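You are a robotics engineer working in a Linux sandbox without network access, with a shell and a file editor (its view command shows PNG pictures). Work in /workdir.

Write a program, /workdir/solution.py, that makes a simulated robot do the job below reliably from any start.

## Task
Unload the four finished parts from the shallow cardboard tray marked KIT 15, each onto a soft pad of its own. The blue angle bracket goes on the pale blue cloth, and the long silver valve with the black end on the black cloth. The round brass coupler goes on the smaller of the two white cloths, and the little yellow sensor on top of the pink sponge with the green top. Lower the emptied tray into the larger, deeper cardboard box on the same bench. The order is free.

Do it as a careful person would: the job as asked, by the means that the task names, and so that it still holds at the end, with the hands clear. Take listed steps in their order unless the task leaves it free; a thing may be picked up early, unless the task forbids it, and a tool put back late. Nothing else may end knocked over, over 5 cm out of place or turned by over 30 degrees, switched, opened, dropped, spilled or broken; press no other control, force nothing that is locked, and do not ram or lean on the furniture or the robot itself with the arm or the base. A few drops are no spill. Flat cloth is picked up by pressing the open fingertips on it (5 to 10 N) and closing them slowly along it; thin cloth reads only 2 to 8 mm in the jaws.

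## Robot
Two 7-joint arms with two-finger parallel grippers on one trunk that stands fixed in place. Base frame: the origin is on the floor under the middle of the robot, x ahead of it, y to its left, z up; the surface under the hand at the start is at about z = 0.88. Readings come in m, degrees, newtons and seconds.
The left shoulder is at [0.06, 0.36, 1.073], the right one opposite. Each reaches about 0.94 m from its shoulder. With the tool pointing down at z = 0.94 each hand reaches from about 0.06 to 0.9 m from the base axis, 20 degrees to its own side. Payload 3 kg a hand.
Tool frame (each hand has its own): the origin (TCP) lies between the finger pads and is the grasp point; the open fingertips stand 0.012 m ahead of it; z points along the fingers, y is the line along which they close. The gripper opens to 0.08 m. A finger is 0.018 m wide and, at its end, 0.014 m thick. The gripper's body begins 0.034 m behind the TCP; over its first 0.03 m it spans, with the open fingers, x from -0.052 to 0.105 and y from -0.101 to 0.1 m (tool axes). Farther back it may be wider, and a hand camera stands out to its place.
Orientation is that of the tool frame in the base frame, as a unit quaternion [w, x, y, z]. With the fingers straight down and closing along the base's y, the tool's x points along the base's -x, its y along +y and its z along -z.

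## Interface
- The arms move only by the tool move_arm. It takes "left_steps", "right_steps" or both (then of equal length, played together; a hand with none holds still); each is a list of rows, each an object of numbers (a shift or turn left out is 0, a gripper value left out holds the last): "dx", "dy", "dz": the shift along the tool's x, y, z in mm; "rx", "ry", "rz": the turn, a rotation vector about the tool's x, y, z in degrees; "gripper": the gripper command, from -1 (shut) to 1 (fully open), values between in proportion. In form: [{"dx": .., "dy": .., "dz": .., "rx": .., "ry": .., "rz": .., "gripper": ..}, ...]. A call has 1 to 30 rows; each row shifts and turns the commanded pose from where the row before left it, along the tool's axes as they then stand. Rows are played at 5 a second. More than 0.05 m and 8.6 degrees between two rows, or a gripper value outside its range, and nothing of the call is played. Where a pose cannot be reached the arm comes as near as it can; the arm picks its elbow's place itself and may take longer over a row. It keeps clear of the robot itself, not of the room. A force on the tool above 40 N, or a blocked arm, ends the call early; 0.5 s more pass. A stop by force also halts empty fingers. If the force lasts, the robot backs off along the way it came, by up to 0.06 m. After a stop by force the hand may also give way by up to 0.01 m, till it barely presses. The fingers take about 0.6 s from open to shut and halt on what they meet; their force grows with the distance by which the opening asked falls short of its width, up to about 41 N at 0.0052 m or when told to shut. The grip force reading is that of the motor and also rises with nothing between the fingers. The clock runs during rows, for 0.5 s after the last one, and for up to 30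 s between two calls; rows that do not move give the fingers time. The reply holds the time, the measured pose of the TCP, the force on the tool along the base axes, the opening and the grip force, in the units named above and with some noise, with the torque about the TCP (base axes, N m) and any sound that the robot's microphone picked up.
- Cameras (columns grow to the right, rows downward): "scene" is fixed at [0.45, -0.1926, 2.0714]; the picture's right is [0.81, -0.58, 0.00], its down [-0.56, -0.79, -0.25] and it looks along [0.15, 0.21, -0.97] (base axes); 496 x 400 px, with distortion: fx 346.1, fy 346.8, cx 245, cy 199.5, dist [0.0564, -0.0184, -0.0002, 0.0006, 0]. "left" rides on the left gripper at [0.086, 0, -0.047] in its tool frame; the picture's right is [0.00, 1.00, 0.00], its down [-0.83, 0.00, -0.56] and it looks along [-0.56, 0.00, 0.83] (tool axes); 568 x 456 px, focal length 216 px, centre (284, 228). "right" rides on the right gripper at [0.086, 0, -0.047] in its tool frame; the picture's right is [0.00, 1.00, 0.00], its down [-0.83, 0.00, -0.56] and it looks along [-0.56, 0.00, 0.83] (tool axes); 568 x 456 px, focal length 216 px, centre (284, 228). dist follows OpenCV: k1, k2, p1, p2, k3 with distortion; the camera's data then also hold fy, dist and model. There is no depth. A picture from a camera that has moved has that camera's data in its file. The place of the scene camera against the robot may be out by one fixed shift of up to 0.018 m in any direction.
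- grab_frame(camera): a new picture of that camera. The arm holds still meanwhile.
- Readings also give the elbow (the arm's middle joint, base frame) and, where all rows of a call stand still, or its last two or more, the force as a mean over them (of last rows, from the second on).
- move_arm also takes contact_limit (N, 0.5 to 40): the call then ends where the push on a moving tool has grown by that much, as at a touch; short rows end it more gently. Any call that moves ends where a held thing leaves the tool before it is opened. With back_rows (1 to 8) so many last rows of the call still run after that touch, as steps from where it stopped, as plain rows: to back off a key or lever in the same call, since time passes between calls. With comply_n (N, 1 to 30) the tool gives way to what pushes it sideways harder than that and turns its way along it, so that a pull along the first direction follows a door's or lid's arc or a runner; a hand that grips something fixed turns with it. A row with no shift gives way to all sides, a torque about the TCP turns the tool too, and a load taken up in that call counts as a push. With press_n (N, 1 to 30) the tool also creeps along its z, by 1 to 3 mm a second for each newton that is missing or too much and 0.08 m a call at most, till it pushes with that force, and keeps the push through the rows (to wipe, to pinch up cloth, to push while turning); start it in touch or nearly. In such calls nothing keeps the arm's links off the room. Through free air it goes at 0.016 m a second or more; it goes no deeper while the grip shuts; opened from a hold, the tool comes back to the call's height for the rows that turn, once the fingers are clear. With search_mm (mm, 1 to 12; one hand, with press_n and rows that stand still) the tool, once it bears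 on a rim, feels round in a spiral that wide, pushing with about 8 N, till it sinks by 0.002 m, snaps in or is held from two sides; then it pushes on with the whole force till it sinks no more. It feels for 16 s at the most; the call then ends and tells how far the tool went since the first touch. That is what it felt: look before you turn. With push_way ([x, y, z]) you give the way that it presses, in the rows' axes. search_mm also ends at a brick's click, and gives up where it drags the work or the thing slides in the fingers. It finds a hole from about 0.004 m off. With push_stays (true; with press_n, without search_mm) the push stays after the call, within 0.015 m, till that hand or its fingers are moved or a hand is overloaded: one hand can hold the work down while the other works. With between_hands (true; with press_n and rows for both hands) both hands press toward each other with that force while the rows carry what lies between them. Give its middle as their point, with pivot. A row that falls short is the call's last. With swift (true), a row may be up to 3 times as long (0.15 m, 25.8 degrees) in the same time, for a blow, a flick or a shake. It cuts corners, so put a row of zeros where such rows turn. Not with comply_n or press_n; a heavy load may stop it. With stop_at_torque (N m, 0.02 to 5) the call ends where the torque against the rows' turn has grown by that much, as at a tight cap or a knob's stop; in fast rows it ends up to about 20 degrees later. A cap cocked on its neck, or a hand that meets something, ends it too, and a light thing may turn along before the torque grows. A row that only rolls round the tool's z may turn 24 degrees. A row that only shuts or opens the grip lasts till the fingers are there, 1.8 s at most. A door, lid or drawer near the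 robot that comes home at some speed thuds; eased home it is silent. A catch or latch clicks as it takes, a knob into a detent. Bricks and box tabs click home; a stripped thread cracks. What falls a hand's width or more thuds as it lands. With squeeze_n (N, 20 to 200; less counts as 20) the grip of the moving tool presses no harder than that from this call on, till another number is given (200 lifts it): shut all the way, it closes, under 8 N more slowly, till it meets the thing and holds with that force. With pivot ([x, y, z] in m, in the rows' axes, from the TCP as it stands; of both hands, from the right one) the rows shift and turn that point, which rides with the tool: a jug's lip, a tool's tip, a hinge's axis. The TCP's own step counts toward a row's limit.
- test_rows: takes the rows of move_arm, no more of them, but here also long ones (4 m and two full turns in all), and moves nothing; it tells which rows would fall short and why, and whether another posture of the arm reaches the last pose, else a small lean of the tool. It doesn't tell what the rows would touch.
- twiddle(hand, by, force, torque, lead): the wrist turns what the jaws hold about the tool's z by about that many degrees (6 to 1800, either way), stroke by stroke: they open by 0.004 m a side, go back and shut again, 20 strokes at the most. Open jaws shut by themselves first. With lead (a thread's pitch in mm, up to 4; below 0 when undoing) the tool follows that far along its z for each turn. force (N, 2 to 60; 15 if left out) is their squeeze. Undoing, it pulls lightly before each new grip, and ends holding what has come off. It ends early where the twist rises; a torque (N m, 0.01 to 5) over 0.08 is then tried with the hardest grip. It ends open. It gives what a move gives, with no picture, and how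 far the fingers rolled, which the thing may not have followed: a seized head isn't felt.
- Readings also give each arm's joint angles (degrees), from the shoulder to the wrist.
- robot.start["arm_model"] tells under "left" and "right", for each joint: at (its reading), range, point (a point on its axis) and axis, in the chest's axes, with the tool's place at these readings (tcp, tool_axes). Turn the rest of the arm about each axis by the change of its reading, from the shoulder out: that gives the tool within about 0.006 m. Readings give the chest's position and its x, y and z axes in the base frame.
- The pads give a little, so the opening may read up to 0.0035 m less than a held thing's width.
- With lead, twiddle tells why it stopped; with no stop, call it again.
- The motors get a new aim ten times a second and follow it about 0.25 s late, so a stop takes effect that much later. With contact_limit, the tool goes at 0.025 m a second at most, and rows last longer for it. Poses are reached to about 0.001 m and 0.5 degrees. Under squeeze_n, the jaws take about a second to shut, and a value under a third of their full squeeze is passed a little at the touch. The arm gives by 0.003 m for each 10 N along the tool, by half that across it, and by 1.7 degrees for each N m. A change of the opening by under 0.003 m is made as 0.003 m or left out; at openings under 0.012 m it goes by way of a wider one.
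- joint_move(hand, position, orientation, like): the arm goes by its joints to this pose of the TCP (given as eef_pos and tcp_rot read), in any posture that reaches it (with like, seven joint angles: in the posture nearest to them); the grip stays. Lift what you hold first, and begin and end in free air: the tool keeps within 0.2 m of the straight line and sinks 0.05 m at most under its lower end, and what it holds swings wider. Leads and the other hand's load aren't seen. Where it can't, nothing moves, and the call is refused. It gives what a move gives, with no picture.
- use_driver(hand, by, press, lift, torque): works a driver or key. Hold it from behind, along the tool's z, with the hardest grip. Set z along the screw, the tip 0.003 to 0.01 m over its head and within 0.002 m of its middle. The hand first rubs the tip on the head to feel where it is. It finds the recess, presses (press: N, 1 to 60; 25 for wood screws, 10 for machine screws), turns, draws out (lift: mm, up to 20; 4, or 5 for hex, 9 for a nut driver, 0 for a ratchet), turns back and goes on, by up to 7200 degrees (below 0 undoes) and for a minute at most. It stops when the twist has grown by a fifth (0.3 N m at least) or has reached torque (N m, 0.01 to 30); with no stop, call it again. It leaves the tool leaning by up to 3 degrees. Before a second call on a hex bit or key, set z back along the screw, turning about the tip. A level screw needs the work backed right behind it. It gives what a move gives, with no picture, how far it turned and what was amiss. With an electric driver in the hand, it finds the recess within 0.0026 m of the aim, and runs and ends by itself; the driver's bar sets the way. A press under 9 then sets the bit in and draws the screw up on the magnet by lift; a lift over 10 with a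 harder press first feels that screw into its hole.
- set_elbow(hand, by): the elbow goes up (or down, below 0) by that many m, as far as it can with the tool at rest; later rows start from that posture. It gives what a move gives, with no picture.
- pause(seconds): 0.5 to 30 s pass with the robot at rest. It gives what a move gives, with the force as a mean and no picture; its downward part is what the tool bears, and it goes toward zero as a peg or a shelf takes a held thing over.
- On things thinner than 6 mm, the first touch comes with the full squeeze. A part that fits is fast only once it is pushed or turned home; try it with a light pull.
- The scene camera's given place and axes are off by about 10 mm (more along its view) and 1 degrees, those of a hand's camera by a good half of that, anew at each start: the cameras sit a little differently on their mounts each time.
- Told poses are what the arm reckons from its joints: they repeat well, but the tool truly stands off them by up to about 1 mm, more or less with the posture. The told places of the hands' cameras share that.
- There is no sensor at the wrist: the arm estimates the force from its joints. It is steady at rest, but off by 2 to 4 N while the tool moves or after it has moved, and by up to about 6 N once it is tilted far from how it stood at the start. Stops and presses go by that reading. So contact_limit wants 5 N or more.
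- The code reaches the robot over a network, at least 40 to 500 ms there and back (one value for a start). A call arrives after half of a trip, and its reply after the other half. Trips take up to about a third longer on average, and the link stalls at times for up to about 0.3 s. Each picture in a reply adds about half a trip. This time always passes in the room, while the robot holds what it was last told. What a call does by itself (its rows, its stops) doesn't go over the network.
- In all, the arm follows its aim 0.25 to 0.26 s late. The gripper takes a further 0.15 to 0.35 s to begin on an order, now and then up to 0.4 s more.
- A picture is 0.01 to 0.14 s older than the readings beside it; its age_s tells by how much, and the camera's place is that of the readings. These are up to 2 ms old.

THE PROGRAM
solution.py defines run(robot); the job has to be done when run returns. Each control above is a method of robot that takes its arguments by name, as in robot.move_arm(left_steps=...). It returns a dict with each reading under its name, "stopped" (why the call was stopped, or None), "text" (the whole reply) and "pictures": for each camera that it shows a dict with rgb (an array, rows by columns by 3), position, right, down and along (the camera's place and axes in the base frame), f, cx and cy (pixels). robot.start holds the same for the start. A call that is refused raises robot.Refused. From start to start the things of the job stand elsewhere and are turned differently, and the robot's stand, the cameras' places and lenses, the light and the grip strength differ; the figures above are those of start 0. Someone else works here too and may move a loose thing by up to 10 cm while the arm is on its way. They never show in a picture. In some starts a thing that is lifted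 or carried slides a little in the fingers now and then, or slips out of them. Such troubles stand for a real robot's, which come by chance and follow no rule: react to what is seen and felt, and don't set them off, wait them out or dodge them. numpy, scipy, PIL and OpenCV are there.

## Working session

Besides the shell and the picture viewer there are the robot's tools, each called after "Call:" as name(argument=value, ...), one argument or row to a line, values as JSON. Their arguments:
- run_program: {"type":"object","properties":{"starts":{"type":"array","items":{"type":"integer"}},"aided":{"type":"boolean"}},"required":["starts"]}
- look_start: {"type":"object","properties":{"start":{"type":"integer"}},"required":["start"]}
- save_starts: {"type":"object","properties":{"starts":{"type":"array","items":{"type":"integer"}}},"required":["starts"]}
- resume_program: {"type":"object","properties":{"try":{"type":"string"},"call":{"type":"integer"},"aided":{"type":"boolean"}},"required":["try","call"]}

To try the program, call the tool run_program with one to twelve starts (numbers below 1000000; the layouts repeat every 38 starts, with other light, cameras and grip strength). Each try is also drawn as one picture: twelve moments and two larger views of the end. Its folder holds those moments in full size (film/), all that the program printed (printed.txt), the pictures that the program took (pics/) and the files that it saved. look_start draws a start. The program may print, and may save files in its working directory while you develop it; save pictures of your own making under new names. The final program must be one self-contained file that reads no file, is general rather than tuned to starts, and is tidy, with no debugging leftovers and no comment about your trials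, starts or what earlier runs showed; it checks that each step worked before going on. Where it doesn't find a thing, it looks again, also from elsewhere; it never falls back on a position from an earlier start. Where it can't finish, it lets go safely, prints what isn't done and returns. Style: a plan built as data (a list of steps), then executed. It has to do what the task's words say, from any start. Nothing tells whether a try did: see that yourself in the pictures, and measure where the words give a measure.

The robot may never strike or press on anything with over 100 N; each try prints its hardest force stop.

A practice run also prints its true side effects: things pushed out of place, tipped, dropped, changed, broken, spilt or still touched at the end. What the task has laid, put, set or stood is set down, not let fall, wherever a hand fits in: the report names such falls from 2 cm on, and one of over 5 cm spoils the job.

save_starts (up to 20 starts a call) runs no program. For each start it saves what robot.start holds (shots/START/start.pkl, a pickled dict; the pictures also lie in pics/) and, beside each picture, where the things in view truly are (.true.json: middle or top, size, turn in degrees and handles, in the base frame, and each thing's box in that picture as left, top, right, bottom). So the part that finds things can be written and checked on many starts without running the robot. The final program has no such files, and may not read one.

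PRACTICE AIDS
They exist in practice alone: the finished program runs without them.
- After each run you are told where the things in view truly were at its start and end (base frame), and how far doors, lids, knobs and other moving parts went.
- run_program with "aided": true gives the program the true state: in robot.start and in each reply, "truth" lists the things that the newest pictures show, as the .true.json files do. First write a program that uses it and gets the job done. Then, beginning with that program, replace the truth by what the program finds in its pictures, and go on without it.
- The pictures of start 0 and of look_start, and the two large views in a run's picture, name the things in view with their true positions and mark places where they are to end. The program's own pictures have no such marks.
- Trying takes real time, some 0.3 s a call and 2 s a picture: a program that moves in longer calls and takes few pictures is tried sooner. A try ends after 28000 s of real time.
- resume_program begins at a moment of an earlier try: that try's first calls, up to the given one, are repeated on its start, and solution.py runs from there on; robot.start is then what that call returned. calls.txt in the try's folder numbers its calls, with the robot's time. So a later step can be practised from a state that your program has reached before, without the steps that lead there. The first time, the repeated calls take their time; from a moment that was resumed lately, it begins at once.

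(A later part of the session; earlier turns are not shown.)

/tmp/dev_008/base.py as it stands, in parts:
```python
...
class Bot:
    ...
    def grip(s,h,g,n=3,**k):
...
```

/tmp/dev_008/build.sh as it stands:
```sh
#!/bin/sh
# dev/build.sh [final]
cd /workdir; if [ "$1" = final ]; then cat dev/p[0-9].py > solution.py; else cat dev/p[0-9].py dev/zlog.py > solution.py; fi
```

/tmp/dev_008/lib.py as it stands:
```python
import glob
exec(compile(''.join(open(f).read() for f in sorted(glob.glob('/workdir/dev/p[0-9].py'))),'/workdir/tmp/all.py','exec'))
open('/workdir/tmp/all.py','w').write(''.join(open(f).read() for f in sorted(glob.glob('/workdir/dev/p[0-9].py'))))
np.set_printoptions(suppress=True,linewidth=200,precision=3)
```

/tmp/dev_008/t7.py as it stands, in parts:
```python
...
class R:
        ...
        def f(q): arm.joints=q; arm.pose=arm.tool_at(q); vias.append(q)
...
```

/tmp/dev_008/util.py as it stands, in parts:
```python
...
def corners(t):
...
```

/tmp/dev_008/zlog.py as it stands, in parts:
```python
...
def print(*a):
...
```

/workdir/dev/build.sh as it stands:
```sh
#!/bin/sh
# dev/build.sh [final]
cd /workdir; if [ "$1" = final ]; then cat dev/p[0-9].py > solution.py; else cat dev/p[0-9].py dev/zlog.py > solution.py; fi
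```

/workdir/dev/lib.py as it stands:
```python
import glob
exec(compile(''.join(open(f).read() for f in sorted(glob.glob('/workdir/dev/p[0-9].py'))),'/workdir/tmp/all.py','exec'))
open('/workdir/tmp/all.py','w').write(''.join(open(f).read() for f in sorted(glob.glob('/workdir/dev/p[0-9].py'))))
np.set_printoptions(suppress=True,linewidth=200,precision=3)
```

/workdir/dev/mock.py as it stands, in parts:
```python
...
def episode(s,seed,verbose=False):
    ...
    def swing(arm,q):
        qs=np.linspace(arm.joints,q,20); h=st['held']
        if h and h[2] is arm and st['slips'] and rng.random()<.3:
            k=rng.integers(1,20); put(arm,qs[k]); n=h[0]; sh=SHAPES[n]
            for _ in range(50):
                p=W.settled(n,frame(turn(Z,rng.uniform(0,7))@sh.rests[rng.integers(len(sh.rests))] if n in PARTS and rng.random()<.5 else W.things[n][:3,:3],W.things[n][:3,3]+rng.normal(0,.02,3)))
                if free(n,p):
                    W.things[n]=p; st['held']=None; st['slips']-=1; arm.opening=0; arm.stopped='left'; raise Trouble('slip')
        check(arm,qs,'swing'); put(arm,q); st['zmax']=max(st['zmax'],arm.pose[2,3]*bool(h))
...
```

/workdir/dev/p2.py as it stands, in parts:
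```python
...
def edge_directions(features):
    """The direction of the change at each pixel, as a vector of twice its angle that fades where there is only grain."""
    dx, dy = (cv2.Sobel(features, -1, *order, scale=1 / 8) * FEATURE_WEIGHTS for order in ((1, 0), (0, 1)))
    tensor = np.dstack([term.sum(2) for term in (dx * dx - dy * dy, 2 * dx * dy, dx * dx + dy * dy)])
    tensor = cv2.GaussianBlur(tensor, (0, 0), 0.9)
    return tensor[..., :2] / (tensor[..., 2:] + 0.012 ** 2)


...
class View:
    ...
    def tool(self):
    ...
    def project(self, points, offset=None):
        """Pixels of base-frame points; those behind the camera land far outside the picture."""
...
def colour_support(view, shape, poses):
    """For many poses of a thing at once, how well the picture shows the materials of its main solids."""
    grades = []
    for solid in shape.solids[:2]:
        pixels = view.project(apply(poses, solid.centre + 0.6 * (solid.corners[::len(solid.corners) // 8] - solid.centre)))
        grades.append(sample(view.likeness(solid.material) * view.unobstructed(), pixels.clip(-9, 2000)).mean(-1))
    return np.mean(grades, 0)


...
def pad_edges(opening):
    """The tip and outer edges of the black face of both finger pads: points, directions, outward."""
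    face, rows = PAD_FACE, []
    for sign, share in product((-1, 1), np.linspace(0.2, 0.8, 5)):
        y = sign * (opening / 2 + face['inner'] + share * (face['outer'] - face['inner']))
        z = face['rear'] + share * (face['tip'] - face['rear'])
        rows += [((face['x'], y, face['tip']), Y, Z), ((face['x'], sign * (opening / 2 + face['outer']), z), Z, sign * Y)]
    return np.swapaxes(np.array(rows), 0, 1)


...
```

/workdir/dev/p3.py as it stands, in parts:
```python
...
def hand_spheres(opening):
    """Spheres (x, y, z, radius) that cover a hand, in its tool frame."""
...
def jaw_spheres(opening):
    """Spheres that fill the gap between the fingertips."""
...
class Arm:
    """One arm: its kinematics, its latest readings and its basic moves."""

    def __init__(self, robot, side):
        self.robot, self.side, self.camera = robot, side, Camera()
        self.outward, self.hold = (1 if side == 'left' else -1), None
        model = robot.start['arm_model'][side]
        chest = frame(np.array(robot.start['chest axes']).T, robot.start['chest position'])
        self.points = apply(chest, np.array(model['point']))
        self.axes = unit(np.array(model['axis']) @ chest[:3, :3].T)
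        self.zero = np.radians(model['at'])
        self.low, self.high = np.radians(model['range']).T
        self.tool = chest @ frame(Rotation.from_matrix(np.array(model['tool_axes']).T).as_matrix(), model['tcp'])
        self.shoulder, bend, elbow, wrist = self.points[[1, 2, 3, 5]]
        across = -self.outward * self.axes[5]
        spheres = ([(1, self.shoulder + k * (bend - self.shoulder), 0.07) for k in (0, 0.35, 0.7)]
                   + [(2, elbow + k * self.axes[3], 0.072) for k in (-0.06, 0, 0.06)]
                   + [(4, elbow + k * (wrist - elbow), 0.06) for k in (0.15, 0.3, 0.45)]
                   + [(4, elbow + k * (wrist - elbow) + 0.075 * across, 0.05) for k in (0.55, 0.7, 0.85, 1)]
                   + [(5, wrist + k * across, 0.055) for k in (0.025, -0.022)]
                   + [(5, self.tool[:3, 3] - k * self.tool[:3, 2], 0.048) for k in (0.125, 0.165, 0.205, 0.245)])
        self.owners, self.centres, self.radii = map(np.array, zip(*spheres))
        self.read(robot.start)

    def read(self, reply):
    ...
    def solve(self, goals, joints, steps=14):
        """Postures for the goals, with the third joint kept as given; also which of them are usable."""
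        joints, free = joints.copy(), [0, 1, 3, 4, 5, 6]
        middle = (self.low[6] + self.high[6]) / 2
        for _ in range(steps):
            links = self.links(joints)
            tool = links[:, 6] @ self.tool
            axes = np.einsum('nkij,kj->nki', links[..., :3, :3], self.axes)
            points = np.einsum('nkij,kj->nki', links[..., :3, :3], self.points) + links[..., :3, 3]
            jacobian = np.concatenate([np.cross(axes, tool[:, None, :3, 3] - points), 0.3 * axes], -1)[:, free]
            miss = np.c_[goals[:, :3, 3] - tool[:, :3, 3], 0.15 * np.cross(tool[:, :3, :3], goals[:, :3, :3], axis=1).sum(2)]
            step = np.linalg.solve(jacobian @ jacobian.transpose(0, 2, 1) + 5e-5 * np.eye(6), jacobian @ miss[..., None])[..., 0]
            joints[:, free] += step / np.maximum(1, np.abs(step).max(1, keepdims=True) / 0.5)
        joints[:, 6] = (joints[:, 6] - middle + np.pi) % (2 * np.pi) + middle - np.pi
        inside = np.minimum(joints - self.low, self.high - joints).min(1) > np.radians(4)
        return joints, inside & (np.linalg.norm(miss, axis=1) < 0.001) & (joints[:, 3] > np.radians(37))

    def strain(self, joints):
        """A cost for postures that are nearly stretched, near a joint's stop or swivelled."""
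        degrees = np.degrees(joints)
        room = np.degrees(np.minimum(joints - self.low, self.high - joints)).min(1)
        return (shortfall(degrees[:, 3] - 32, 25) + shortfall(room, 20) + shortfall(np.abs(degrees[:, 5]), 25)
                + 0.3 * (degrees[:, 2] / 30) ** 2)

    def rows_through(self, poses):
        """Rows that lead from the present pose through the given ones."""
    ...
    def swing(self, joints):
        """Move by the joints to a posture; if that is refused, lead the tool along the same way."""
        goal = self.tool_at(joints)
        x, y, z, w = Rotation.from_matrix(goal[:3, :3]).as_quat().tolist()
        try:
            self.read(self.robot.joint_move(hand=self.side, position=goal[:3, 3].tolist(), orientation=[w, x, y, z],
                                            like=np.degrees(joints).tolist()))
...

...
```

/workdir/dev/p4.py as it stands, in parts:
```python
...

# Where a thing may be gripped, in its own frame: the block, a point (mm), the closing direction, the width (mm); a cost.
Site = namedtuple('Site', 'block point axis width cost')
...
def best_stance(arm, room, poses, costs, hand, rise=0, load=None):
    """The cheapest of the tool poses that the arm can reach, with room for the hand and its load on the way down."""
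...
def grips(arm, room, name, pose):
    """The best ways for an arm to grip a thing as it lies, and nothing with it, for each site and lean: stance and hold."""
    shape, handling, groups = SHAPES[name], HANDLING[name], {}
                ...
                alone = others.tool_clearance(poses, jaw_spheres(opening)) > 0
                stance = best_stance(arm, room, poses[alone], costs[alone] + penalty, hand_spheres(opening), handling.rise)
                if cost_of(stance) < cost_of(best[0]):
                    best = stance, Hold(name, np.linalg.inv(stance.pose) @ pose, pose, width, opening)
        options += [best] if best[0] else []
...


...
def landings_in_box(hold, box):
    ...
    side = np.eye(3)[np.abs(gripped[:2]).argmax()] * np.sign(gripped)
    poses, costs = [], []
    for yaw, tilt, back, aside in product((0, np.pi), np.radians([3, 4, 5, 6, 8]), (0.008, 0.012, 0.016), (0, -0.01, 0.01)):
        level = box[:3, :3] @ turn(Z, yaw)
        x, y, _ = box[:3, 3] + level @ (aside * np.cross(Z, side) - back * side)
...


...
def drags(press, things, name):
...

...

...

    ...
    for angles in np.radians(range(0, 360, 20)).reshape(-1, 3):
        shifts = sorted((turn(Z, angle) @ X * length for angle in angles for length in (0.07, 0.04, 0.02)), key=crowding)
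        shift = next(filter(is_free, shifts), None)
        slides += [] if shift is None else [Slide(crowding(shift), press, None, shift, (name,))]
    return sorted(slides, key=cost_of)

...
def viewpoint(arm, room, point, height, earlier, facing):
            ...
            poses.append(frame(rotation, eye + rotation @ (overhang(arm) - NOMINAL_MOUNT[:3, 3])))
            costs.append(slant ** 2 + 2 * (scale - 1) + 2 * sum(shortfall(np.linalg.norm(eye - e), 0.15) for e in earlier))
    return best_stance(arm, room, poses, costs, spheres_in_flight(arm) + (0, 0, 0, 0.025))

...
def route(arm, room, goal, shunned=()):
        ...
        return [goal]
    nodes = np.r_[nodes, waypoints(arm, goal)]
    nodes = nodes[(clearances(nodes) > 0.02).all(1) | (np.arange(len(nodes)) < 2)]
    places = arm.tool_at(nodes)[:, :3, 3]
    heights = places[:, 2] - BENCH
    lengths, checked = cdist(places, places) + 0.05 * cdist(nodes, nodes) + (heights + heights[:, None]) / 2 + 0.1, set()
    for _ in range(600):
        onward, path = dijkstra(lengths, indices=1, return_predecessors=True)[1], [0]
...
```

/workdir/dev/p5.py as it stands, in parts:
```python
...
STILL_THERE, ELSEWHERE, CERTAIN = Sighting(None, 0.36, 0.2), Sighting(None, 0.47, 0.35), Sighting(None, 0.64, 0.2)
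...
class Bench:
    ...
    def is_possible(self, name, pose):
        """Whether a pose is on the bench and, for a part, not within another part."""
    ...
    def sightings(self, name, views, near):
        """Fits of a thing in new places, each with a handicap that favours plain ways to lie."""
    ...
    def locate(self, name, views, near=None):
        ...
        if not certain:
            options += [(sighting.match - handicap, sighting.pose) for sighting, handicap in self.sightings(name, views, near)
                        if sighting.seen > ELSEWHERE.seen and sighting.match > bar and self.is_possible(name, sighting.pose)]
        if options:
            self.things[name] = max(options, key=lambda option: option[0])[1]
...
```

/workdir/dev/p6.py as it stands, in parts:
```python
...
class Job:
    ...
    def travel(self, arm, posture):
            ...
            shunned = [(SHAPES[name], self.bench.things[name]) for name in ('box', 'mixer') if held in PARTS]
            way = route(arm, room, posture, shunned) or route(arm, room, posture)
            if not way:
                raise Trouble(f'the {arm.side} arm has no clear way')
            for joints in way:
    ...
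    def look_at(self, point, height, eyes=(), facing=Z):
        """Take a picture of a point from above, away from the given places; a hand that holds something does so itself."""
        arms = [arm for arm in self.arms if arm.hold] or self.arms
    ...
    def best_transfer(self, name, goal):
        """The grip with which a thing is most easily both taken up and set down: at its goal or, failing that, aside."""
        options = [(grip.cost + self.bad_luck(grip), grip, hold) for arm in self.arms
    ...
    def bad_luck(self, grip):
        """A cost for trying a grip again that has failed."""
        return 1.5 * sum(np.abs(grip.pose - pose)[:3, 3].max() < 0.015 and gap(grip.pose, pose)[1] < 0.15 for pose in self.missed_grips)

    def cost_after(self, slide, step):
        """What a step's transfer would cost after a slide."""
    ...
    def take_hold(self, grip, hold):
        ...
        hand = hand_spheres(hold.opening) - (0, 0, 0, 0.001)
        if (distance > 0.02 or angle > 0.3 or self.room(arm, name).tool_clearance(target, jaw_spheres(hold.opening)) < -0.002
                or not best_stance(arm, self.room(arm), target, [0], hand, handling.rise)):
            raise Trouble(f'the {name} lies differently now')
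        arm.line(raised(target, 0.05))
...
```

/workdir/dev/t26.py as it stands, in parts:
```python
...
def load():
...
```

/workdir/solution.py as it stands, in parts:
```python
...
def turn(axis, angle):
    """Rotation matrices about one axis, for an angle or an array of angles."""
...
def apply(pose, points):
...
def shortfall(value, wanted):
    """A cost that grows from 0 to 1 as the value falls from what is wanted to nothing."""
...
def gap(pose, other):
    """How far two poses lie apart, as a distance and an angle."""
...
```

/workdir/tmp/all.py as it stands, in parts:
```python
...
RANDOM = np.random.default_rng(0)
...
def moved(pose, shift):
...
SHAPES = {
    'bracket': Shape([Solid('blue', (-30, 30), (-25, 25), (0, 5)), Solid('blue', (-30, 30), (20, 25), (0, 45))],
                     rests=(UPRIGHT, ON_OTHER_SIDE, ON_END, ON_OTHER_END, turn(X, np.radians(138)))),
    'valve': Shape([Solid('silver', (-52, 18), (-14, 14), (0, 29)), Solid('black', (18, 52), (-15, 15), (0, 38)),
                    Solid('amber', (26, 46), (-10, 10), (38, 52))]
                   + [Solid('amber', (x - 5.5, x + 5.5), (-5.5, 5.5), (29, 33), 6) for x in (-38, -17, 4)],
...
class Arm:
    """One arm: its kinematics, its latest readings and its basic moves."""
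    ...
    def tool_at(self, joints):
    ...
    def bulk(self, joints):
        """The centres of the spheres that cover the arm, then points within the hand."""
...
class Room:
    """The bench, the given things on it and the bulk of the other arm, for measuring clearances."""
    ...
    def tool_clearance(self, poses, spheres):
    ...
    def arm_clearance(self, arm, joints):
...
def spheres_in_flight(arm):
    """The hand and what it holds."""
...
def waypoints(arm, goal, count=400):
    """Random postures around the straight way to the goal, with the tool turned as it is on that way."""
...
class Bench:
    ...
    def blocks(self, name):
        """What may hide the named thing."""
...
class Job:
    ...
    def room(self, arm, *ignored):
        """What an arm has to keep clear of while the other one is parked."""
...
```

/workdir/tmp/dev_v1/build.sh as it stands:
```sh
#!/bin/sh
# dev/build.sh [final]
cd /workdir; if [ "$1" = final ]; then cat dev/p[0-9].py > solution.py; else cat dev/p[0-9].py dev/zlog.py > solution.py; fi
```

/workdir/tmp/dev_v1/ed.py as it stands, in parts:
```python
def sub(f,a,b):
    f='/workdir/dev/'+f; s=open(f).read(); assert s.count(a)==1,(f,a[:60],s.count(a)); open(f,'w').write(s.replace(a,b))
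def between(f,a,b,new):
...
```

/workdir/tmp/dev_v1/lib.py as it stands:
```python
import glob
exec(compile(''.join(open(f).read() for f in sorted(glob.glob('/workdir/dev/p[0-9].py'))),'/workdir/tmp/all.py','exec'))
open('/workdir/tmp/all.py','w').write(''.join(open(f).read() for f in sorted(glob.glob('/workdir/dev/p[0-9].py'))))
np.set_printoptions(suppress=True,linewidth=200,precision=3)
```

```bash
cd /workdir; cat > dev/t37.py <<'E'
import sys; sys.path.insert(0,'/workdir/dev')
import mock, lib, numpy as np, traceback
from t7 import *
old=lib.route
def route(arm,room,goal,shunned=()):
    w=old(arm,room,goal,shunned)
    if w is None:
        nodes=np.array([arm.joints,goal]); sp=spheres_in_flight(arm)
        print('NO ROUTE',arm.side,arm.hold and arm.hold.name,len(shunned),np.degrees(nodes).round(),arm.tool_at(nodes)[:,:3,3].round(3),room.arm_clearance(arm,nodes),room.tool_clearance(arm.tool_at(nodes),sp), [f.name for f in traceback.extract_stack()][-7:-1])
        qs=np.linspace(*nodes,15); print(room.arm_clearance(arm,qs).round(3),room.tool_clearance(arm.tool_at(qs),sp).round(3))
        print('mixer',room.things['mixer'][:3,3])
    return w
lib.route=route
for a in sys.argv[1:]: mock.episode(*map(int,a.split(':')))
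E
OMP_NUM_THREADS=1 timeout 550 python dev/t37.py 27:0:1 2>&1 | tail -80
```

```text
NO ROUTE left sensor 2 [[ 30.  -6.   0. 143.  -0.  43. -60.]
 [  2. -42. -30. 166. -24.  55. -19.]] [[0.46  0.133 0.962]
 [0.34  0.494 0.99 ]] [0.123 0.03 ] [0.031 0.023] ['carry_out', 'move', 'move', 'put_down', 'try_landing', 'travel']
[ 0.123  0.123  0.123  0.123  0.111  0.091  0.075  0.059  0.033  0.01  -0.007 -0.012 -0.003  0.013  0.03 ] [ 0.031  0.027  0.033  0.046  0.069  0.062  0.041  0.025 -0.007 -0.036 -0.058 -0.04  -0.019  0.002  0.023]
mixer [0.558 0.602 0.88 ]
NO ROUTE left sensor 0 [[ 30.  -6.   0. 143.  -0.  43. -60.]
 [  2. -42. -30. 166. -24.  55. -19.]] [[0.46  0.133 0.962]
 [0.34  0.494 0.99 ]] [0.123 0.03 ] [0.031 0.023] ['carry_out', 'move', 'move', 'put_down', 'try_landing', 'travel']
[ 0.123  0.123  0.123  0.123  0.111  0.091  0.075  0.059  0.033  0.01  -0.007 -0.012 -0.003  0.013  0.03 ] [ 0.031  0.027  0.033  0.046  0.069  0.062  0.041  0.025 -0.007 -0.036 -0.058 -0.04  -0.019  0.002  0.023]
mixer [0.558 0.602 0.88 ]
27:0 | ok | n71 cpu30 z1.11 |  | [bracket l c2.5 lean  6 yaw  -2 q3=  0 w60 o74 z38 cl3.7] | [valve r c2.1 lean  0 yaw  89 q3=  0 w30 o44 z33 cl5.2] | [coupler l c0.7 lean 12 yaw -46 q3=  0 w25 o47 z28 cl7.8] | [sensor l c2.8 lean  0 yaw -93 q3=  0 w26 o36 z22 cl3.5] | the left arm has no clear way | [sensor l c3.1 lean  0 yaw -89 q3=  0 w26 o36 z22 cl2.4] | [tray r c0.1 lean  0 yaw  91 q3=  0 w4 o18 z39 cl8.0]
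```

```bash
cd /workdir; cat > dev/t37.py <<'E'
import sys,time; sys.path.insert(0,'/workdir/dev')
import mock, lib, numpy as np, traceback
from t7 import *
old=lib.route
def route(arm,room,goal,shunned=()):
    w=old(arm,room,goal,shunned)
    if w is None and not shunned:
        sp=spheres_in_flight(arm)
        for k in range(8):
            t=time.process_time(); cnt=[0]; od=lib.dijkstra
            def dj(*a,**k): cnt[0]+=1; return od(*a,**k)
            lib.dijkstra=dj
            r=old(arm,room,goal); lib.dijkstra=od
            n=waypoints(arm,goal); ok=(np.minimum(room.arm_clearance(arm,n),room.tool_clearance(arm.tool_at(n),sp))>.02)
            near=np.linalg.norm(arm.tool_at(n)[:,:3,3]-arm.tool_at(goal)[:3,3],axis=1)<.15
            print(len(n),ok.sum(),(ok&near).sum(),cnt,round(time.process_time()-t,1),None if r is None else arm.tool_at(np.array(r))[:,:3,3].round(2).tolist())
        print(np.degrees(arm.low),np.degrees(arm.high))
        sys.exit()
    return w
lib.route=route
for a in sys.argv[1:]: mock.episode(*map(int,a.split(':')))
E
OMP_NUM_THREADS=1 timeout 550 python dev/t37.py 27:0:1 2>&1 | tail -80
```

```text
337 181 9 [365] 3.3 [[0.36, 0.29, 0.99], [0.29, 0.42, 1.07], [0.34, 0.49, 0.99]]
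350 192 5 [137] 1.7 [[0.28, 0.4, 1.08], [0.34, 0.49, 0.99]]
343 190 12 [301] 3.1 [[0.33, 0.36, 1.02], [0.33, 0.48, 1.01], [0.34, 0.49, 0.99]]
349 189 21 [329] 3.3 [[0.32, 0.47, 1.15], [0.34, 0.49, 0.99]]
356 204 9 [240] 2.5 [[0.26, 0.36, 1.11], [0.34, 0.49, 0.99]]
349 181 14 [220] 2.5 [[0.38, 0.17, 0.96], [0.31, 0.41, 1.07], [0.34, 0.49, 0.99]]
347 186 17 [362] 3.5 [[0.36, 0.22, 0.99], [0.32, 0.41, 1.04], [0.34, 0.49, 0.99]]
350 191 8 [600] 5.1 None
[-164.  -99. -164.    6. -164.  -33. -209.] [164.  99. 164. 174. 164. 179. 119.]
```

```bash
cd /workdir; sed -i 's/for _ in range(600):/for _ in range(2000):/' dev/p4.py; sh dev/build.sh; python -c "import solution"; awk 'length>120{print FILENAME": "FNR": "length}' dev/p[0-9].py
```

```text
dev/p2.py: 44: 121
dev/p2.py: 313: 123
dev/p2.py: 352: 122
dev/p3.py: 114: 125
dev/p3.py: 115: 129
dev/p4.py: 5: 121
dev/p4.py: 125: 124
dev/p4.py: 147: 123
dev/p4.py: 185: 124
dev/p4.py: 288: 121
dev/p4.py: 325: 123
dev/p4.py: 370: 121
dev/p5.py: 113: 126
dev/p5.py: 114: 125
dev/p6.py: 128: 123
dev/p6.py: 202: 121
dev/p6.py: 216: 136
dev/p6.py: 242: 125
```

```bash
cd /workdir; cat dev/ed.py; sed -n 95,135p dev/p2.py; cat > tmp/e1.py <<'E'
import sys; sys.path.insert(0,'/workdir/dev')
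def sub(f,a,b):
    p='/workdir/dev/'+f; s=open(p).read(); assert s.count(a)==1,(f,a,s.count(a)); open(p,'w').write(s.replace(a,b))
sub('p2.py','"""The direction of the change at each pixel, as a vector of twice its angle that fades where there is only grain."""','"""The direction of the change at each pixel, as a vector of twice its angle that fades in mere grain."""')
sub('p2.py','''        pixels = view.project(apply(poses, solid.centre + 0.6 * (solid.corners[::len(solid.corners) // 8] - solid.centre)))
''','''        points = 0.4 * solid.centre + 0.6 * solid.corners[::len(solid.corners) // 8]
        pixels = view.project(apply(poses, points))
''')
sub('p2.py','''        rows += [((face['x'], y, face['tip']), Y, Z), ((face['x'], sign * (opening / 2 + face['outer']), z), Z, sign * Y)]
''','''        rows += [((face['x'], y, face['tip']), Y, Z),
                 ((face['x'], sign * (opening / 2 + face['outer']), z), Z, sign * Y)]
''')
sub('p3.py','''            miss = np.c_[goals[:, :3, 3] - tool[:, :3, 3], 0.15 * np.cross(tool[:, :3, :3], goals[:, :3, :3], axis=1).sum(2)]
            step = np.linalg.solve(jacobian @ jacobian.transpose(0, 2, 1) + 5e-5 * np.eye(6), jacobian @ miss[..., None])[..., 0]
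''','''            spin = np.cross(tool[:, :3, :3], goals[:, :3, :3], axis=1).sum(2)
            miss = np.c_[goals[:, :3, 3] - tool[:, :3, 3], 0.15 * spin]
            damped = jacobian @ jacobian.transpose(0, 2, 1) + 5e-5 * np.eye(6)
            step = np.linalg.solve(damped, jacobian @ miss[..., None])[..., 0]
''')
sub('p4.py','# Where a thing may be gripped, in its own frame: the block, a point (mm), the closing direction, the width (mm); a cost.','# Where a thing may be gripped, in its own frame: block, point (mm), closing direction, width (mm); and a cost.')
sub('p4.py','"""The best ways for an arm to grip a thing as it lies, and nothing with it, for each site and lean: stance and hold."""','"""The best stance and hold, for each site and lean, to grip a thing as it lies and nothing with it."""')
sub('p4.py','''                stance = best_stance(arm, room, poses[alone], costs[alone] + penalty, hand_spheres(opening), handling.rise)
''','''                stance = best_stance(arm, room, poses[alone], costs[alone] + penalty,
                                     hand_spheres(opening), handling.rise)
''')
sub('p4.py','''    poses, costs = [], []
    for yaw, tilt, back, aside in product((0, np.pi), np.radians([3, 4, 5, 6, 8]), (0.008, 0.012, 0.016), (0, -0.01, 0.01)):
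''','''    poses, costs, tilts = [], [], np.radians([3, 4, 5, 6, 8])
    for yaw, tilt, back, aside in product((0, np.pi), tilts, (0.008, 0.012, 0.016), (0, -0.01, 0.01)):
''')
sub('p4.py','''        shifts = sorted((turn(Z, angle) @ X * length for angle in angles for length in (0.07, 0.04, 0.02)), key=crowding)
        shift = next(filter(is_free, shifts), None)
''','''        shifts = [turn(Z, angle) @ X * length for angle in angles for length in (0.07, 0.04, 0.02)]
        shift = next(filter(is_free, sorted(shifts, key=crowding)), None)
''')
sub('p4.py','''            costs.append(slant ** 2 + 2 * (scale - 1) + 2 * sum(shortfall(np.linalg.norm(eye - e), 0.15) for e in earlier))
''','''            sameness = sum(shortfall(np.linalg.norm(eye - other), 0.15) for other in earlier)
            costs.append(slant ** 2 + 2 * (scale - 1) + 2 * sameness)
''')
sub('p4.py','''    lengths, checked = cdist(places, places) + 0.05 * cdist(nodes, nodes) + (heights + heights[:, None]) / 2 + 0.1, set()
''','''    lengths = cdist(places, places) + 0.05 * cdist(nodes, nodes) + (heights + heights[:, None]) / 2 + 0.1
    checked = set()
''')
sub('p5.py','''            options += [(sighting.match - handicap, sighting.pose) for sighting, handicap in self.sightings(name, views, near)
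                        if sighting.seen > ELSEWHERE.seen and sighting.match > bar and self.is_possible(name, sighting.pose)]
''','''            options += [(match - handicap, pose) for (pose, match, seen), handicap in self.sightings(name, views, near)
                        if seen > ELSEWHERE.seen and match > bar and self.is_possible(name, pose)]
''')
sub('p6.py','"""Take a picture of a point from above, away from the given places; a hand that holds something does so itself."""','"""Take a picture of a point from above, away from the given places; with a loaded hand, if there is one."""')
sub('p6.py','"""The grip with which a thing is most easily both taken up and set down: at its goal or, failing that, aside."""','"""The grip with which a thing is most easily taken up and set down: at its goal or, failing that, aside."""')
sub('p6.py','''        return 1.5 * sum(np.abs(grip.pose - pose)[:3, 3].max() < 0.015 and gap(grip.pose, pose)[1] < 0.15 for pose in self.missed_grips)
''','''        return 1.5 * sum(np.abs(grip.pose - pose)[:3, 3].max() < 0.015 and gap(grip.pose, pose)[1] < 0.15
                         for pose in self.missed_grips)
''')
sub('p6.py','''        if (distance > 0.02 or angle > 0.3 or self.room(arm, name).tool_clearance(target, jaw_spheres(hold.opening)) < -0.002
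''','''        if (distance > 0.02 or angle > 0.3
                or self.room(arm, name).tool_clearance(target, jaw_spheres(hold.opening)) < -0.002
''')
E
python tmp/e1.py; sh dev/build.sh; python -c "import solution"; awk 'length>120{print FILENAME": "FNR": "length}' dev/p[0-9].py; OMP_NUM_THREADS=1 timeout 400 python dev/mock.py 27:0 3:1 10:2; python -m pyflakes solution.py 2>&1 | head
```

```text
def sub(f,a,b):
    f='/workdir/dev/'+f; s=open(f).read(); assert s.count(a)==1,(f,a[:60],s.count(a)); open(f,'w').write(s.replace(a,b))
def between(f,a,b,new):
    """replace from the start of a up to (not including) b"""
    f='/workdir/dev/'+f; s=open(f).read(); assert s.count(a)==1,(f,a[:60],s.count(a)); i=s.index(a); j=s.index(b,i+1) if b else len(s); open(f,'w').write(s[:i]+new+s[j:])
        if material not in self.maps:
            light, red, yellow = np.moveaxis(self.features - self.camera.grey, 2, 0)
            values = dict(light=np.exp(light), strength=np.hypot(red, yellow), cream=light + 4 * (yellow - red),
                          hue=(np.degrees(np.arctan2(yellow, red)) - 30) % 360 + 30)
            grades = [np.interp(values[k], span, (0, 1, 1, 0)) for k, span in MATERIALS[material].items()]
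            self.maps[material] = np.prod(grades, 0).astype(np.float32)
        return self.maps[material]

    def unobstructed(self):
        """1 where the picture shows the room, 0 where it shows the hand."""
        if self.mask is None:
            self.mask = np.ones(self.features.shape[:2], np.float32)
            for solid in hand_outline(self.opening):
                pixels = self.project(apply(self.tool(), solid.corners)).clip(-3000, 3000)
                cv2.fillConvexPoly(self.mask, cv2.convexHull(pixels.astype(np.int32)), 0)
            self.mask = cv2.erode(self.mask, np.ones((7, 7)), borderValue=0)
        return self.mask

    def blank_out(self, shape, pose):
        """Count a thing that the hand holds as part of the hand."""
        camera, (height, width) = self.pose(), self.unobstructed().shape
        columns, rows = np.meshgrid(np.arange(1.5, width, 4), np.arange(1.5, height, 4))
        rays = np.c_[(np.c_[columns.ravel(), rows.ravel()] - self.centre) / self.focal, np.ones(rows.size)]
        free = np.min([crossings(camera[:3, 3], apply(camera, rays), pose, block) for block in shape.blocks], 0) > 1
        self.mask *= cv2.resize(cv2.erode(np.float32(free).reshape(rows.shape), np.ones((5, 5))), (width, height))

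    def trace(self, material, points, directions, outward, reach):
        """Search across a model's outline for where the material ends or, failing that, where its shade changes.

        Distances in the picture are counted in pixels, or in the material's grain where that is larger."""
        pixels = self.project(points)
        along = unit(self.project(points + 0.001 * directions) - pixels)
        normals = along[:, ::-1] * (1, -1)
        normals *= np.sign(((self.project(points + 0.001 * outward) - pixels) * normals).sum(1))[:, None]
        distances = np.linalg.norm(points - self.told[:3, 3], axis=1, keepdims=True)
        zoom = np.maximum(1, GRAIN[material] * self.focal / distances)
        steps = np.arange(-reach - 3, reach + 3.1, 0.5)
        lines = pixels[:, None] + steps[:, None] * (zoom * normals)[:, None]
        beside = [lines + k * (zoom * along)[:, None] for k in (-1.5, 0, 1.5)]
        profile = np.dstack([np.mean([sample(image, line) for line in beside], 0)
                             for image in (self.likeness(material), self.features)])
27:0 | ok | n64 cpu23 z1.11 | 
3:1 | ok | n87 cpu126 z1.11 | (np.float64(0.0), 'swing') | the valve slipped out of the fingers | the valve lies differently now | the right arm has no clear way | <small white cloth moved [ 0.01 -0.05]> | the coupler slipped out of the fingers
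10:2 | ok | n67 cpu19 z1.11 |  | <valve moved [-0.04  0.  ]> | the valve lies differently now | there is no way to carry the valve to the black cloth
python3.13: No module named pyflakes
```

```bash
cd /workdir; cat > dev/t37.py <<'E'
import sys,time; sys.path.insert(0,'/workdir/dev')
import mock, lib, numpy as np, traceback
from t7 import *
old=lib.route
def route(arm,room,goal,shunned=()):
    t=time.process_time(); w=old(arm,room,goal,shunned); t=time.process_time()-t
    if w is None or t>4:
        nodes=np.array([arm.joints,goal]); sp=spheres_in_flight(arm)
        print('NO ROUTE' if w is None else 'slow',round(t),arm.side,arm.hold and arm.hold.name,len(shunned),np.degrees(nodes).round().tolist(),arm.tool_at(nodes)[:,:3,3].round(3).tolist(),room.arm_clearance(arm,nodes),room.tool_clearance(arm.tool_at(nodes),sp), [f.name for f in traceback.extract_stack()][-7:-1])
        qs=np.linspace(*nodes,15); print(room.arm_clearance(arm,qs).round(3),room.tool_clearance(arm.tool_at(qs),sp).round(3))
        print('mixer',room.things['mixer'][:3,3])
    return w
lib.route=route
for a in sys.argv[1:]: mock.episode(*map(int,a.split(':')))
E
OMP_NUM_THREADS=1 timeout 550 python dev/t37.py 3:1:1 2>&1 | tail -40
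```

```text
NO ROUTE 12 right None 0 [[-53.0, -37.0, 30.0, 128.0, 18.0, 86.0, -29.0], [35.0, 34.0, 0.0, 87.0, 23.0, 54.0, -83.0]] [[0.44, -0.44, 1.21], [0.63, 0.093, 0.969]] [0.047 0.05 ] [0.08  0.032] ['move', 'move', 'take_hold', 'take_hold', 'approach', 'travel']
[ 0.047  0.038  0.025  0.016  0.011  0.013  0.015 -0.016 -0.047 -0.063 -0.047 -0.024  0.007  0.036  0.05 ] [0.08  0.108 0.138 0.17  0.203 0.212 0.207 0.199 0.184 0.169 0.154 0.139 0.11  0.065 0.032]
mixer [0.561 0.702 0.88 ]
NO ROUTE 18 right None 0 [[-53.0, -37.0, 30.0, 128.0, 18.0, 86.0, -29.0], [35.0, 34.0, 0.0, 87.0, 23.0, 54.0, -83.0]] [[0.44, -0.44, 1.21], [0.63, 0.093, 0.969]] [0.047 0.05 ] [0.08  0.032] ['move', 'move', 'take_hold', 'take_hold', 'approach', 'travel']
[ 0.047  0.038  0.025  0.016  0.011  0.013  0.015 -0.016 -0.047 -0.063 -0.047 -0.024  0.007  0.036  0.05 ] [0.08  0.108 0.138 0.17  0.203 0.212 0.207 0.199 0.184 0.169 0.154 0.139 0.11  0.065 0.032]
mixer [0.561 0.702 0.88 ]
NO ROUTE 14 right None 0 [[-53.0, -37.0, 30.0, 128.0, 18.0, 86.0, -29.0], [35.0, 34.0, 0.0, 87.0, 23.0, 54.0, -83.0]] [[0.44, -0.44, 1.21], [0.63, 0.093, 0.969]] [0.047 0.05 ] [0.08  0.032] ['move', 'move', 'take_hold', 'take_hold', 'approach', 'travel']
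[ 0.047  0.038  0.025  0.016  0.011  0.013  0.015 -0.016 -0.047 -0.063 -0.047 -0.024  0.007  0.036  0.05 ] [0.08  0.108 0.138 0.17  0.203 0.212 0.207 0.199 0.184 0.169 0.154 0.139 0.11  0.065 0.032]
mixer [0.561 0.702 0.88 ]
NO ROUTE 16 right None 0 [[-53.0, -37.0, 30.0, 128.0, 18.0, 86.0, -29.0], [35.0, 34.0, 0.0, 87.0, 23.0, 54.0, -83.0]] [[0.44, -0.44, 1.21], [0.63, 0.093, 0.969]] [0.047 0.05 ] [0.08  0.032] ['move', 'move', 'take_hold', 'take_hold', 'approach', 'travel']
[ 0.047  0.038  0.025  0.016  0.011  0.013  0.015 -0.016 -0.047 -0.063 -0.047 -0.024  0.007  0.036  0.05 ] [0.08  0.108 0.138 0.17  0.203 0.212 0.207 0.199 0.184 0.169 0.154 0.139 0.11  0.065 0.032]
mixer [0.561 0.702 0.88 ]
NO ROUTE 13 right None 0 [[-53.0, -37.0, 30.0, 128.0, 18.0, 86.0, -29.0], [35.0, 34.0, 0.0, 87.0, 23.0, 54.0, -83.0]] [[0.44, -0.44, 1.21], [0.63, 0.093, 0.969]] [0.047 0.05 ] [0.08  0.032] ['move', 'move', 'take_hold', 'take_hold', 'approach', 'travel']
[ 0.047  0.038  0.025  0.016  0.011  0.013  0.015 -0.016 -0.047 -0.063 -0.047 -0.024  0.007  0.036  0.05 ] [0.08  0.108 0.138 0.17  0.203 0.212 0.207 0.199 0.184 0.169 0.154 0.139 0.11  0.065 0.032]
mixer [0.561 0.702 0.88 ]
NO ROUTE 9 right None 0 [[-53.0, -37.0, 30.0, 128.0, 18.0, 86.0, -29.0], [35.0, 34.0, 0.0, 87.0, 23.0, 54.0, -83.0]] [[0.44, -0.44, 1.21], [0.63, 0.093, 0.969]] [0.047 0.05 ] [0.08  0.032] ['move', 'move', 'take_hold', 'take_hold', 'approach', 'travel']
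[ 0.047  0.038  0.025  0.016  0.011  0.013  0.015 -0.016 -0.047 -0.063 -0.047 -0.024  0.007  0.036  0.05 ] [0.08  0.108 0.138 0.17  0.203 0.212 0.207 0.199 0.184 0.169 0.154 0.139 0.11  0.065 0.032]
mixer [0.561 0.702 0.88 ]
3:1 | ok | n87 cpu105 z1.11 | (np.float64(0.0), 'swing') | [bracket l c1.9 lean  6 yaw -92 q3=  0 w5 o19 z38 cl2.8] | [valve l c2.2 lean 12 yaw -91 q3=  0 w30 o44 z33 cl5.4] | the valve slipped out of the fingers | [valve l c4.1 lean 18 yaw -72 q3=  0 w30 o44 z29 cl1.3] | the valve lies differently now | [valve r c5.6 lean 20 yaw 104 q3=  0 w30 o40 z29 cl1.0] | the right arm has no clear way | <small white cloth moved [ 0.01 -0.05]> | [coupler l c0.8 lean 18 yaw -41 q3=  0 w25 o47 z28 cl8.2] | the coupler slipped out of the fingers | [coupler l c5.9 lean 16 yaw -71 q3=-30 w25 o39 z22 cl1.1] | [sensor l c2.6 lean  0 yaw -90 q3=  0 w26 o36 z22 cl3.6] | [tray r c0.2 lean  0 yaw  90 q3=  0 w4 o18 z39 cl8.0] | [valve l c1.1 lean 12 yaw -74 q3=  0 w30 o52 z22 cl8.6]
```

```bash
cd /workdir; cat > dev/t37.py <<'E'
import sys,time,pickle; sys.path.insert(0,'/workdir/dev')
import mock, lib, numpy as np, traceback
from t7 import *
old=lib.route
def route(arm,room,goal,shunned=()):
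    if arm.side=='right' and abs(np.degrees(goal[0])-35)<2 and abs(np.degrees(goal[1])-34)<2:
        pickle.dump((arm.joints,goal,room.things,room.other,arm.opening),open('/workdir/tmp/r3.pkl','wb')); sys.exit()
    return old(arm,room,goal,shunned)
lib.route=route
for a in sys.argv[1:]: mock.episode(*map(int,a.split(':')))
E
OMP_NUM_THREADS=1 timeout 250 python dev/t37.py 3:1:1 2>&1 | tail; cat > dev/t38.py <<'E'
import sys,time,pickle; sys.path.insert(0,'/workdir/dev')
import lib
from t7 import *
q,goal,things,other,op=pickle.load(open('/workdir/tmp/r3.pkl','rb'))
r=R(); r.start=U.load(3); arm=Arm(r,'right'); arm.joints=q; arm.pose=arm.tool_at(q); room=Room(things,other); sp=spheres_in_flight(arm)
np.set_printoptions(linewidth=200,suppress=True)
print(arm.bulk(q).round(2).tolist()); print(arm.bulk(goal).round(2).tolist())
print(apply(things['mixer'],SHAPES['mixer'].blocks[5].corners).round(3)[:4].tolist())
n=waypoints(arm,goal); c=np.minimum(room.arm_clearance(arm,n),room.tool_clearance(arm.tool_at(n),sp)); print(len(n),(c>.02).sum())
n=n[c>.02]
def cl(a,b):
    qs=np.linspace(a,b,25); return np.minimum(room.arm_clearance(arm,qs),room.tool_clearance(arm.tool_at(qs),sp)).min()
A=np.array([cl(q,x) for x in n]); B=np.array([cl(goal,x) for x in n])
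print((A>.018).sum(),(B>.018).sum(),np.minimum(A,B).max())
for k in np.argsort(-np.minimum(A,B))[:8]: print(np.degrees(n[k]).round(),arm.tool_at(n[k])[:3,3].round(2),A[k].round(3),B[k].round(3))
rng=np.random.default_rng(0); n=q+rng.uniform(-.2,1.2,(400,7))*(goal-q)
A=np.array([cl(q,x) for x in n]); B=np.array([cl(goal,x) for x in n])
print((A>.018).sum(),(B>.018).sum(),(np.minimum(A,B)>.018).sum())
for k in np.argsort(-np.minimum(A,B))[:8]: print(np.degrees(n[k]).round(),arm.tool_at(n[k])[:3,3].round(2),A[k].round(3),B[k].round(3))
E
OMP_NUM_THREADS=1 timeout 250 python dev/t38.py
```

```text
[[0.06, -0.36, 1.07], [0.02, -0.31, 1.16], [-0.02, -0.25, 1.25], [-0.02, -0.28, 1.39], [0.01, -0.23, 1.37], [0.04, -0.18, 1.35], [0.07, -0.24, 1.37], [0.12, -0.27, 1.38], [0.18, -0.29, 1.39], [0.25, -0.25, 1.39], [0.3, -0.28, 1.4], [0.35, -0.3, 1.41], [0.4, -0.33, 1.42], [0.38, -0.38, 1.42], [0.35, -0.42, 1.42], [0.44, -0.44, 1.34], [0.44, -0.44, 1.38], [0.44, -0.44, 1.42], [0.44, -0.44, 1.46], [0.44, -0.5, 1.27], [0.44, -0.38, 1.27], [0.38, -0.44, 1.27], [0.44, -0.44, 1.23]]
[[0.06, -0.36, 1.07], [0.11, -0.32, 1.16], [0.16, -0.29, 1.26], [0.3, -0.27, 1.29], [0.26, -0.22, 1.29], [0.23, -0.17, 1.29], [0.29, -0.16, 1.27], [0.34, -0.14, 1.25], [0.39, -0.11, 1.23], [0.4, -0.03, 1.25], [0.44, 0.0, 1.23], [0.49, 0.03, 1.21], [0.54, 0.06, 1.19], [0.56, 0.01, 1.17], [0.57, -0.03, 1.15], [0.64, 0.05, 1.09], [0.64, 0.04, 1.12], [0.65, 0.02, 1.16], [0.65, 0.01, 1.2], [0.69, 0.09, 1.03], [0.58, 0.06, 1.03], [0.65, 0.02, 1.0], [0.63, 0.09, 0.99]]
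[[0.206, -0.448, 0.95], [0.239, -0.448, 0.95], [0.239, -0.413, 0.95], [0.206, -0.413, 0.95]]
319 71
22 45 -0.013881147220738237
[ 50.   9.   0. 122.  25.  40. -73.] [0.42 0.12 1.  ] -0.014 0.032
[ 64.  22.   0. 108.  22.  36. -57.] [0.34 0.26 0.97] -0.019 0.03
[ 56.  26.   0.  96.  20.  47. -61.] [0.43 0.25 1.01] -0.03 0.032
[-22. -20.  53. 116.  34.  66. -36.] [0.47 0.01 1.19] 0.047 -0.03
[ 54.  26.   0. 101.  23.  42. -66.] [0.44 0.22 0.97] -0.032 0.029
[ 46.  14. -12. 107.  27.  55. -84.] [0.56 0.04 1.04] -0.035 0.021
[ 55.  29.   0.  85.  19.  54. -58.] [0.45 0.27 1.05] -0.035 0.032
[ 60.  22. -24.  96.  32.  59. -81.] [0.55 0.11 1.05] -0.039 0.032
26 12 1
[ 33.  -1.  32. 110.  19.  68. -82.] [0.25 0.18 1.14] 0.025 0.032
[ 44. -19.  23. 134.  22.  87. -22.] [0.14 0.01 1.08] 0.047 0.017
[ 35.  -1.  32.  95.  20.  88. -55.] [0.2  0.17 1.25] 0.016 0.019
[ 46. -48.  33. 134.  22.  82. -62.] [0.05 0.01 1.21] 0.047 0.014
[ 42.  -8.  15. 120.  24.  83. -77.] [0.24 0.07 1.12] 0.022 0.014
[ 44.  -7.  32. 111.  23.  84. -43.] [0.09 0.15 1.17] 0.013 0.013
[ 52. -16.  29. 114.  23.  72. -62.] [0.06 0.16 1.23] 0.02 0.011
[ 47. -31.  18. 126.  19.  77. -64.] [0.18 0.05 1.22] 0.037 0.009
```

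```bash
cd /workdir; cat > dev/t38.py <<'E'
import sys,time,pickle; sys.path.insert(0,'/workdir/dev')
import lib
from t7 import *
q,goal,things,other,op=pickle.load(open('/workdir/tmp/r3.pkl','rb'))
r=R(); r.start=U.load(3); arm=Arm(r,'right'); arm.joints=q; arm.pose=arm.tool_at(q); room=Room(things,other); sp=spheres_in_flight(arm)
np.set_printoptions(linewidth=200,suppress=True)
old=lib.waypoints
def v2(arm,goal,count=400):
    spread = np.linspace(0.12, 1, count)[:, None]
    seeds = arm.joints + RANDOM.choice([0, 0.25, 0.5, 0.75, 1], (count, 1)) * (goal - arm.joints)
    shifts = 0.32 * spread * RANDOM.uniform((-1, -1, -0.4), 1, (count, 3))
    poses = moved(arm.tool_at(seeds), np.maximum(shifts, (-1, -1, 0)))
    seeds[:, 2:3] += RANDOM.choice([0, 0, -0.8, 0.8], (count, 1)) * spread
    postures, reached = arm.solve(poses, seeds)
    P=postures[reached & (np.abs(postures - seeds).max(1) < 1.5)]
    loose=arm.joints+RANDOM.uniform(-.1,1.1,(count//2,7))*(goal-arm.joints)
    T=arm.tool_at(loose); loose=loose[(T[:,0,3]>.25)&(T[:,2,2]<-.7)]
    return np.r_[P,loose]
def v3(arm,goal,count=500):
    spread = np.linspace(0.12, 1, count)[:, None]
    seeds = arm.joints + RANDOM.choice([0, 0.25, 0.5, 0.75, 1], (count, 1)) * (goal - arm.joints)
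    shifts = 0.32 * spread * RANDOM.uniform((-1, -1, -0.4), 1, (count, 3))
    poses = moved(arm.tool_at(seeds), np.maximum(shifts, (-1, -1, 0)))
    poses[:,2,3]=np.minimum(poses[:,2,3],RANDOM.uniform(1.1,1.25,count))
    seeds[:, 2:3] += RANDOM.choice([0, 0, -0.8, 0.8], (count, 1)) * spread
    postures, reached = arm.solve(poses, seeds)
    return postures[reached & (np.abs(postures - seeds).max(1) < 1.5)]
for name,f in [('v2',v2),('v3',v3)]:
    lib.waypoints=f
    for k in range(5):
        t=time.process_time(); w=route(arm,room,goal)
        print(name,round(time.process_time()-t,1),None if w is None else [(np.degrees(x).round().astype(int).tolist(),arm.tool_at(x)[:3,3].round(2).tolist()) for x in w[:-1]],flush=True)
E
OMP_NUM_THREADS=1 timeout 550 python dev/t38.py
```

```text
v2 9.1 [([40, -6, 20, 105, 22, 64, -26], [0.3, 0.18, 1.25])]
v2 14.4 None
v2 15.5 None
v2 13.4 None
v2 15.0 [([17, -32, 31, 131, 20, 71, -69], [0.3, 0.01, 1.18]), ([23, 33, 45, 90, -12, 51, -37], [0.4, 0.28, 1.06])]
v3 17.3 None
v3 17.1 None
v3 16.7 None
v3 17.8 None
v3 17.1 None
```

```bash
cd /workdir; cat > tmp/e2.py <<'E'
import sys; sys.path.insert(0,'/workdir/dev')
from ed import sub
sub('p3.py','''    """One arm: its kinematics, its latest readings and its basic moves."""
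''','''    """One arm: its kinematics, its latest readings and its basic moves.

    Its trail holds the postures that it has passed through, its dead ends those to which no way was found."""
''')
sub('p3.py','''        self.outward, self.hold = (1 if side == 'left' else -1), None
''','''        self.outward, self.hold = (1 if side == 'left' else -1), None
        self.trail, self.dead_ends = [], []
''')
sub('p3.py','''        """A cost for postures that are nearly stretched, near a joint's stop or swivelled."""
''','''        """A cost for postures that are nearly stretched, near a joint's stop, swivelled or like a dead end."""
''')
sub('p3.py','''                + 0.3 * (degrees[:, 2] / 30) ** 2)
''','''                + 0.3 * (degrees[:, 2] / 30) ** 2
                + sum(4 * (np.abs(joints - end)[:, :3].max(1) < 0.2) for end in self.dead_ends))
''')
sub('p3.py','''        goal = self.tool_at(joints)
        x, y, z, w''','''        goal = self.tool_at(joints)
        self.trail.append(self.joints)
        x, y, z, w''')
sub('p4.py','''    nodes = np.r_[nodes, waypoints(arm, goal)]
''','''    nodes = np.vstack([nodes, *arm.trail, waypoints(arm, goal)])
''')
sub('p6.py','''            way = route(arm, room, posture, shunned) or route(arm, room, posture)
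            if not way:
''','''            way = shunned and route(arm, room, posture, shunned) or route(arm, room, posture)
            if not way:
                arm.dead_ends.append(posture)
''')
sub('mock.py','''        qs=np.linspace(arm.joints,q,20); h=st['held']
''','''        arm.trail.append(arm.joints); qs=np.linspace(arm.joints,q,20); h=st['held']
''')
E
python tmp/e2.py; sh dev/build.sh; cat dev/lib.py | head -20; (OMP_NUM_THREADS=1 timeout 550 python dev/mock.py 3:1:1 3:3 3:5 8:1 8:3 8:5 27:1 27:3 > tmp/m1.txt 2>&1 &) ; OMP_NUM_THREADS=1 timeout 550 python dev/mock.py 18:1 18:3 23:1 23:3 24:1 24:3 26:1 26:3 10:2:1; cat tmp/m1.txt
```

```text
import glob
exec(compile(''.join(open(f).read() for f in sorted(glob.glob('/workdir/dev/p[0-9].py'))),'/workdir/tmp/all.py','exec'))
open('/workdir/tmp/all.py','w').write(''.join(open(f).read() for f in sorted(glob.glob('/workdir/dev/p[0-9].py'))))
np.set_printoptions(suppress=True,linewidth=200,precision=3)
18:1 | ok | n82 cpu23 z1.11 | (np.float64(0.003), 'swing') | the bracket lies differently now | the bracket slipped out of the fingers | <black cloth moved [0.01 0.04]> | the valve slipped out of the fingers
18:3 | ok | n92 cpu52 z1.11 |  | detours1 | <bracket moved [-0.   -0.05]> | the bracket lies differently now | the valve slipped out of the fingers | the sensor slipped out of the fingers
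23:1 | ok | n84 cpu18 z1.11 | (np.float64(-0.002), 'swing') | <bracket moved [-0.01 -0.05]> | the bracket lies differently now | the bracket slipped out of the fingers | the valve slipped out of the fingers
23:3 | ok | n82 cpu21 z1.11 | (np.float64(-0.006), 'swing') | the valve slipped out of the fingers | <tray moved [-0.08  0.03]> | the tray lies differently now
24:1 | ok | n72 cpu15 z1.11 | (np.float64(-0.012), 'swing') | the coupler slipped out of the fingers | <box moved [-0.08 -0.02]>
24:3 | ok | n73 cpu19 z1.11 | (np.float64(-0.012), 'swing') | the bracket slipped out of the fingers | the bracket lies differently now | <line marginal> | <coupler moved [-0.04  0.04]> | the coupler lies differently now
26:1 | ok | n74 cpu20 z1.11 | (np.float64(-0.012), 'swing') | <valve moved [0.05 0.05]> | the valve lies differently now | the tray slipped out of the fingers
26:3 | ok | n92 cpu32 z1.11 | (np.float64(-0.012), 'swing') | the bracket lies differently now | the bracket slipped out of the fingers | <drag bracket> | <valve moved [ 0.04 -0.03]> | the valve lies differently now | the tray slipped out of the fingers
10:2 | ok | n67 cpu19 z1.11 |  | [bracket r c2.0 lean  6 yaw   3 q3=  0 w60 o74 z38 cl5.1] | <valve moved [-0.04  0.  ]> | [valve l c4.8 lean 25 yaw  91 q3=  0 w30 o44 z33 cl1.9] | the valve lies differently now | there is no way to carry the valve to the black cloth | [coupler l c1.3 lean 12 yaw-176 q3=  0 w25 o47 z28 cl3.6] | [sensor r c2.0 lean 20 yaw  88 q3=  0 w26 o40 z22 cl3.8] | [valve r c1.1 lean 12 yaw  89 q3=  0 w30 o52 z26 cl8.6] | [tray l c0.2 lean  0 yaw -90 q3=  0 w4 o18 z39 cl8.0]
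```

```bash
sleep 100; cd /workdir; cat tmp/m1.txt; pgrep -fa mock
```

```text
8499 timeout 550 python dev/mock.py 3:1:1 3:3 3:5 8:1 8:3 8:5 27:1 27:3
```

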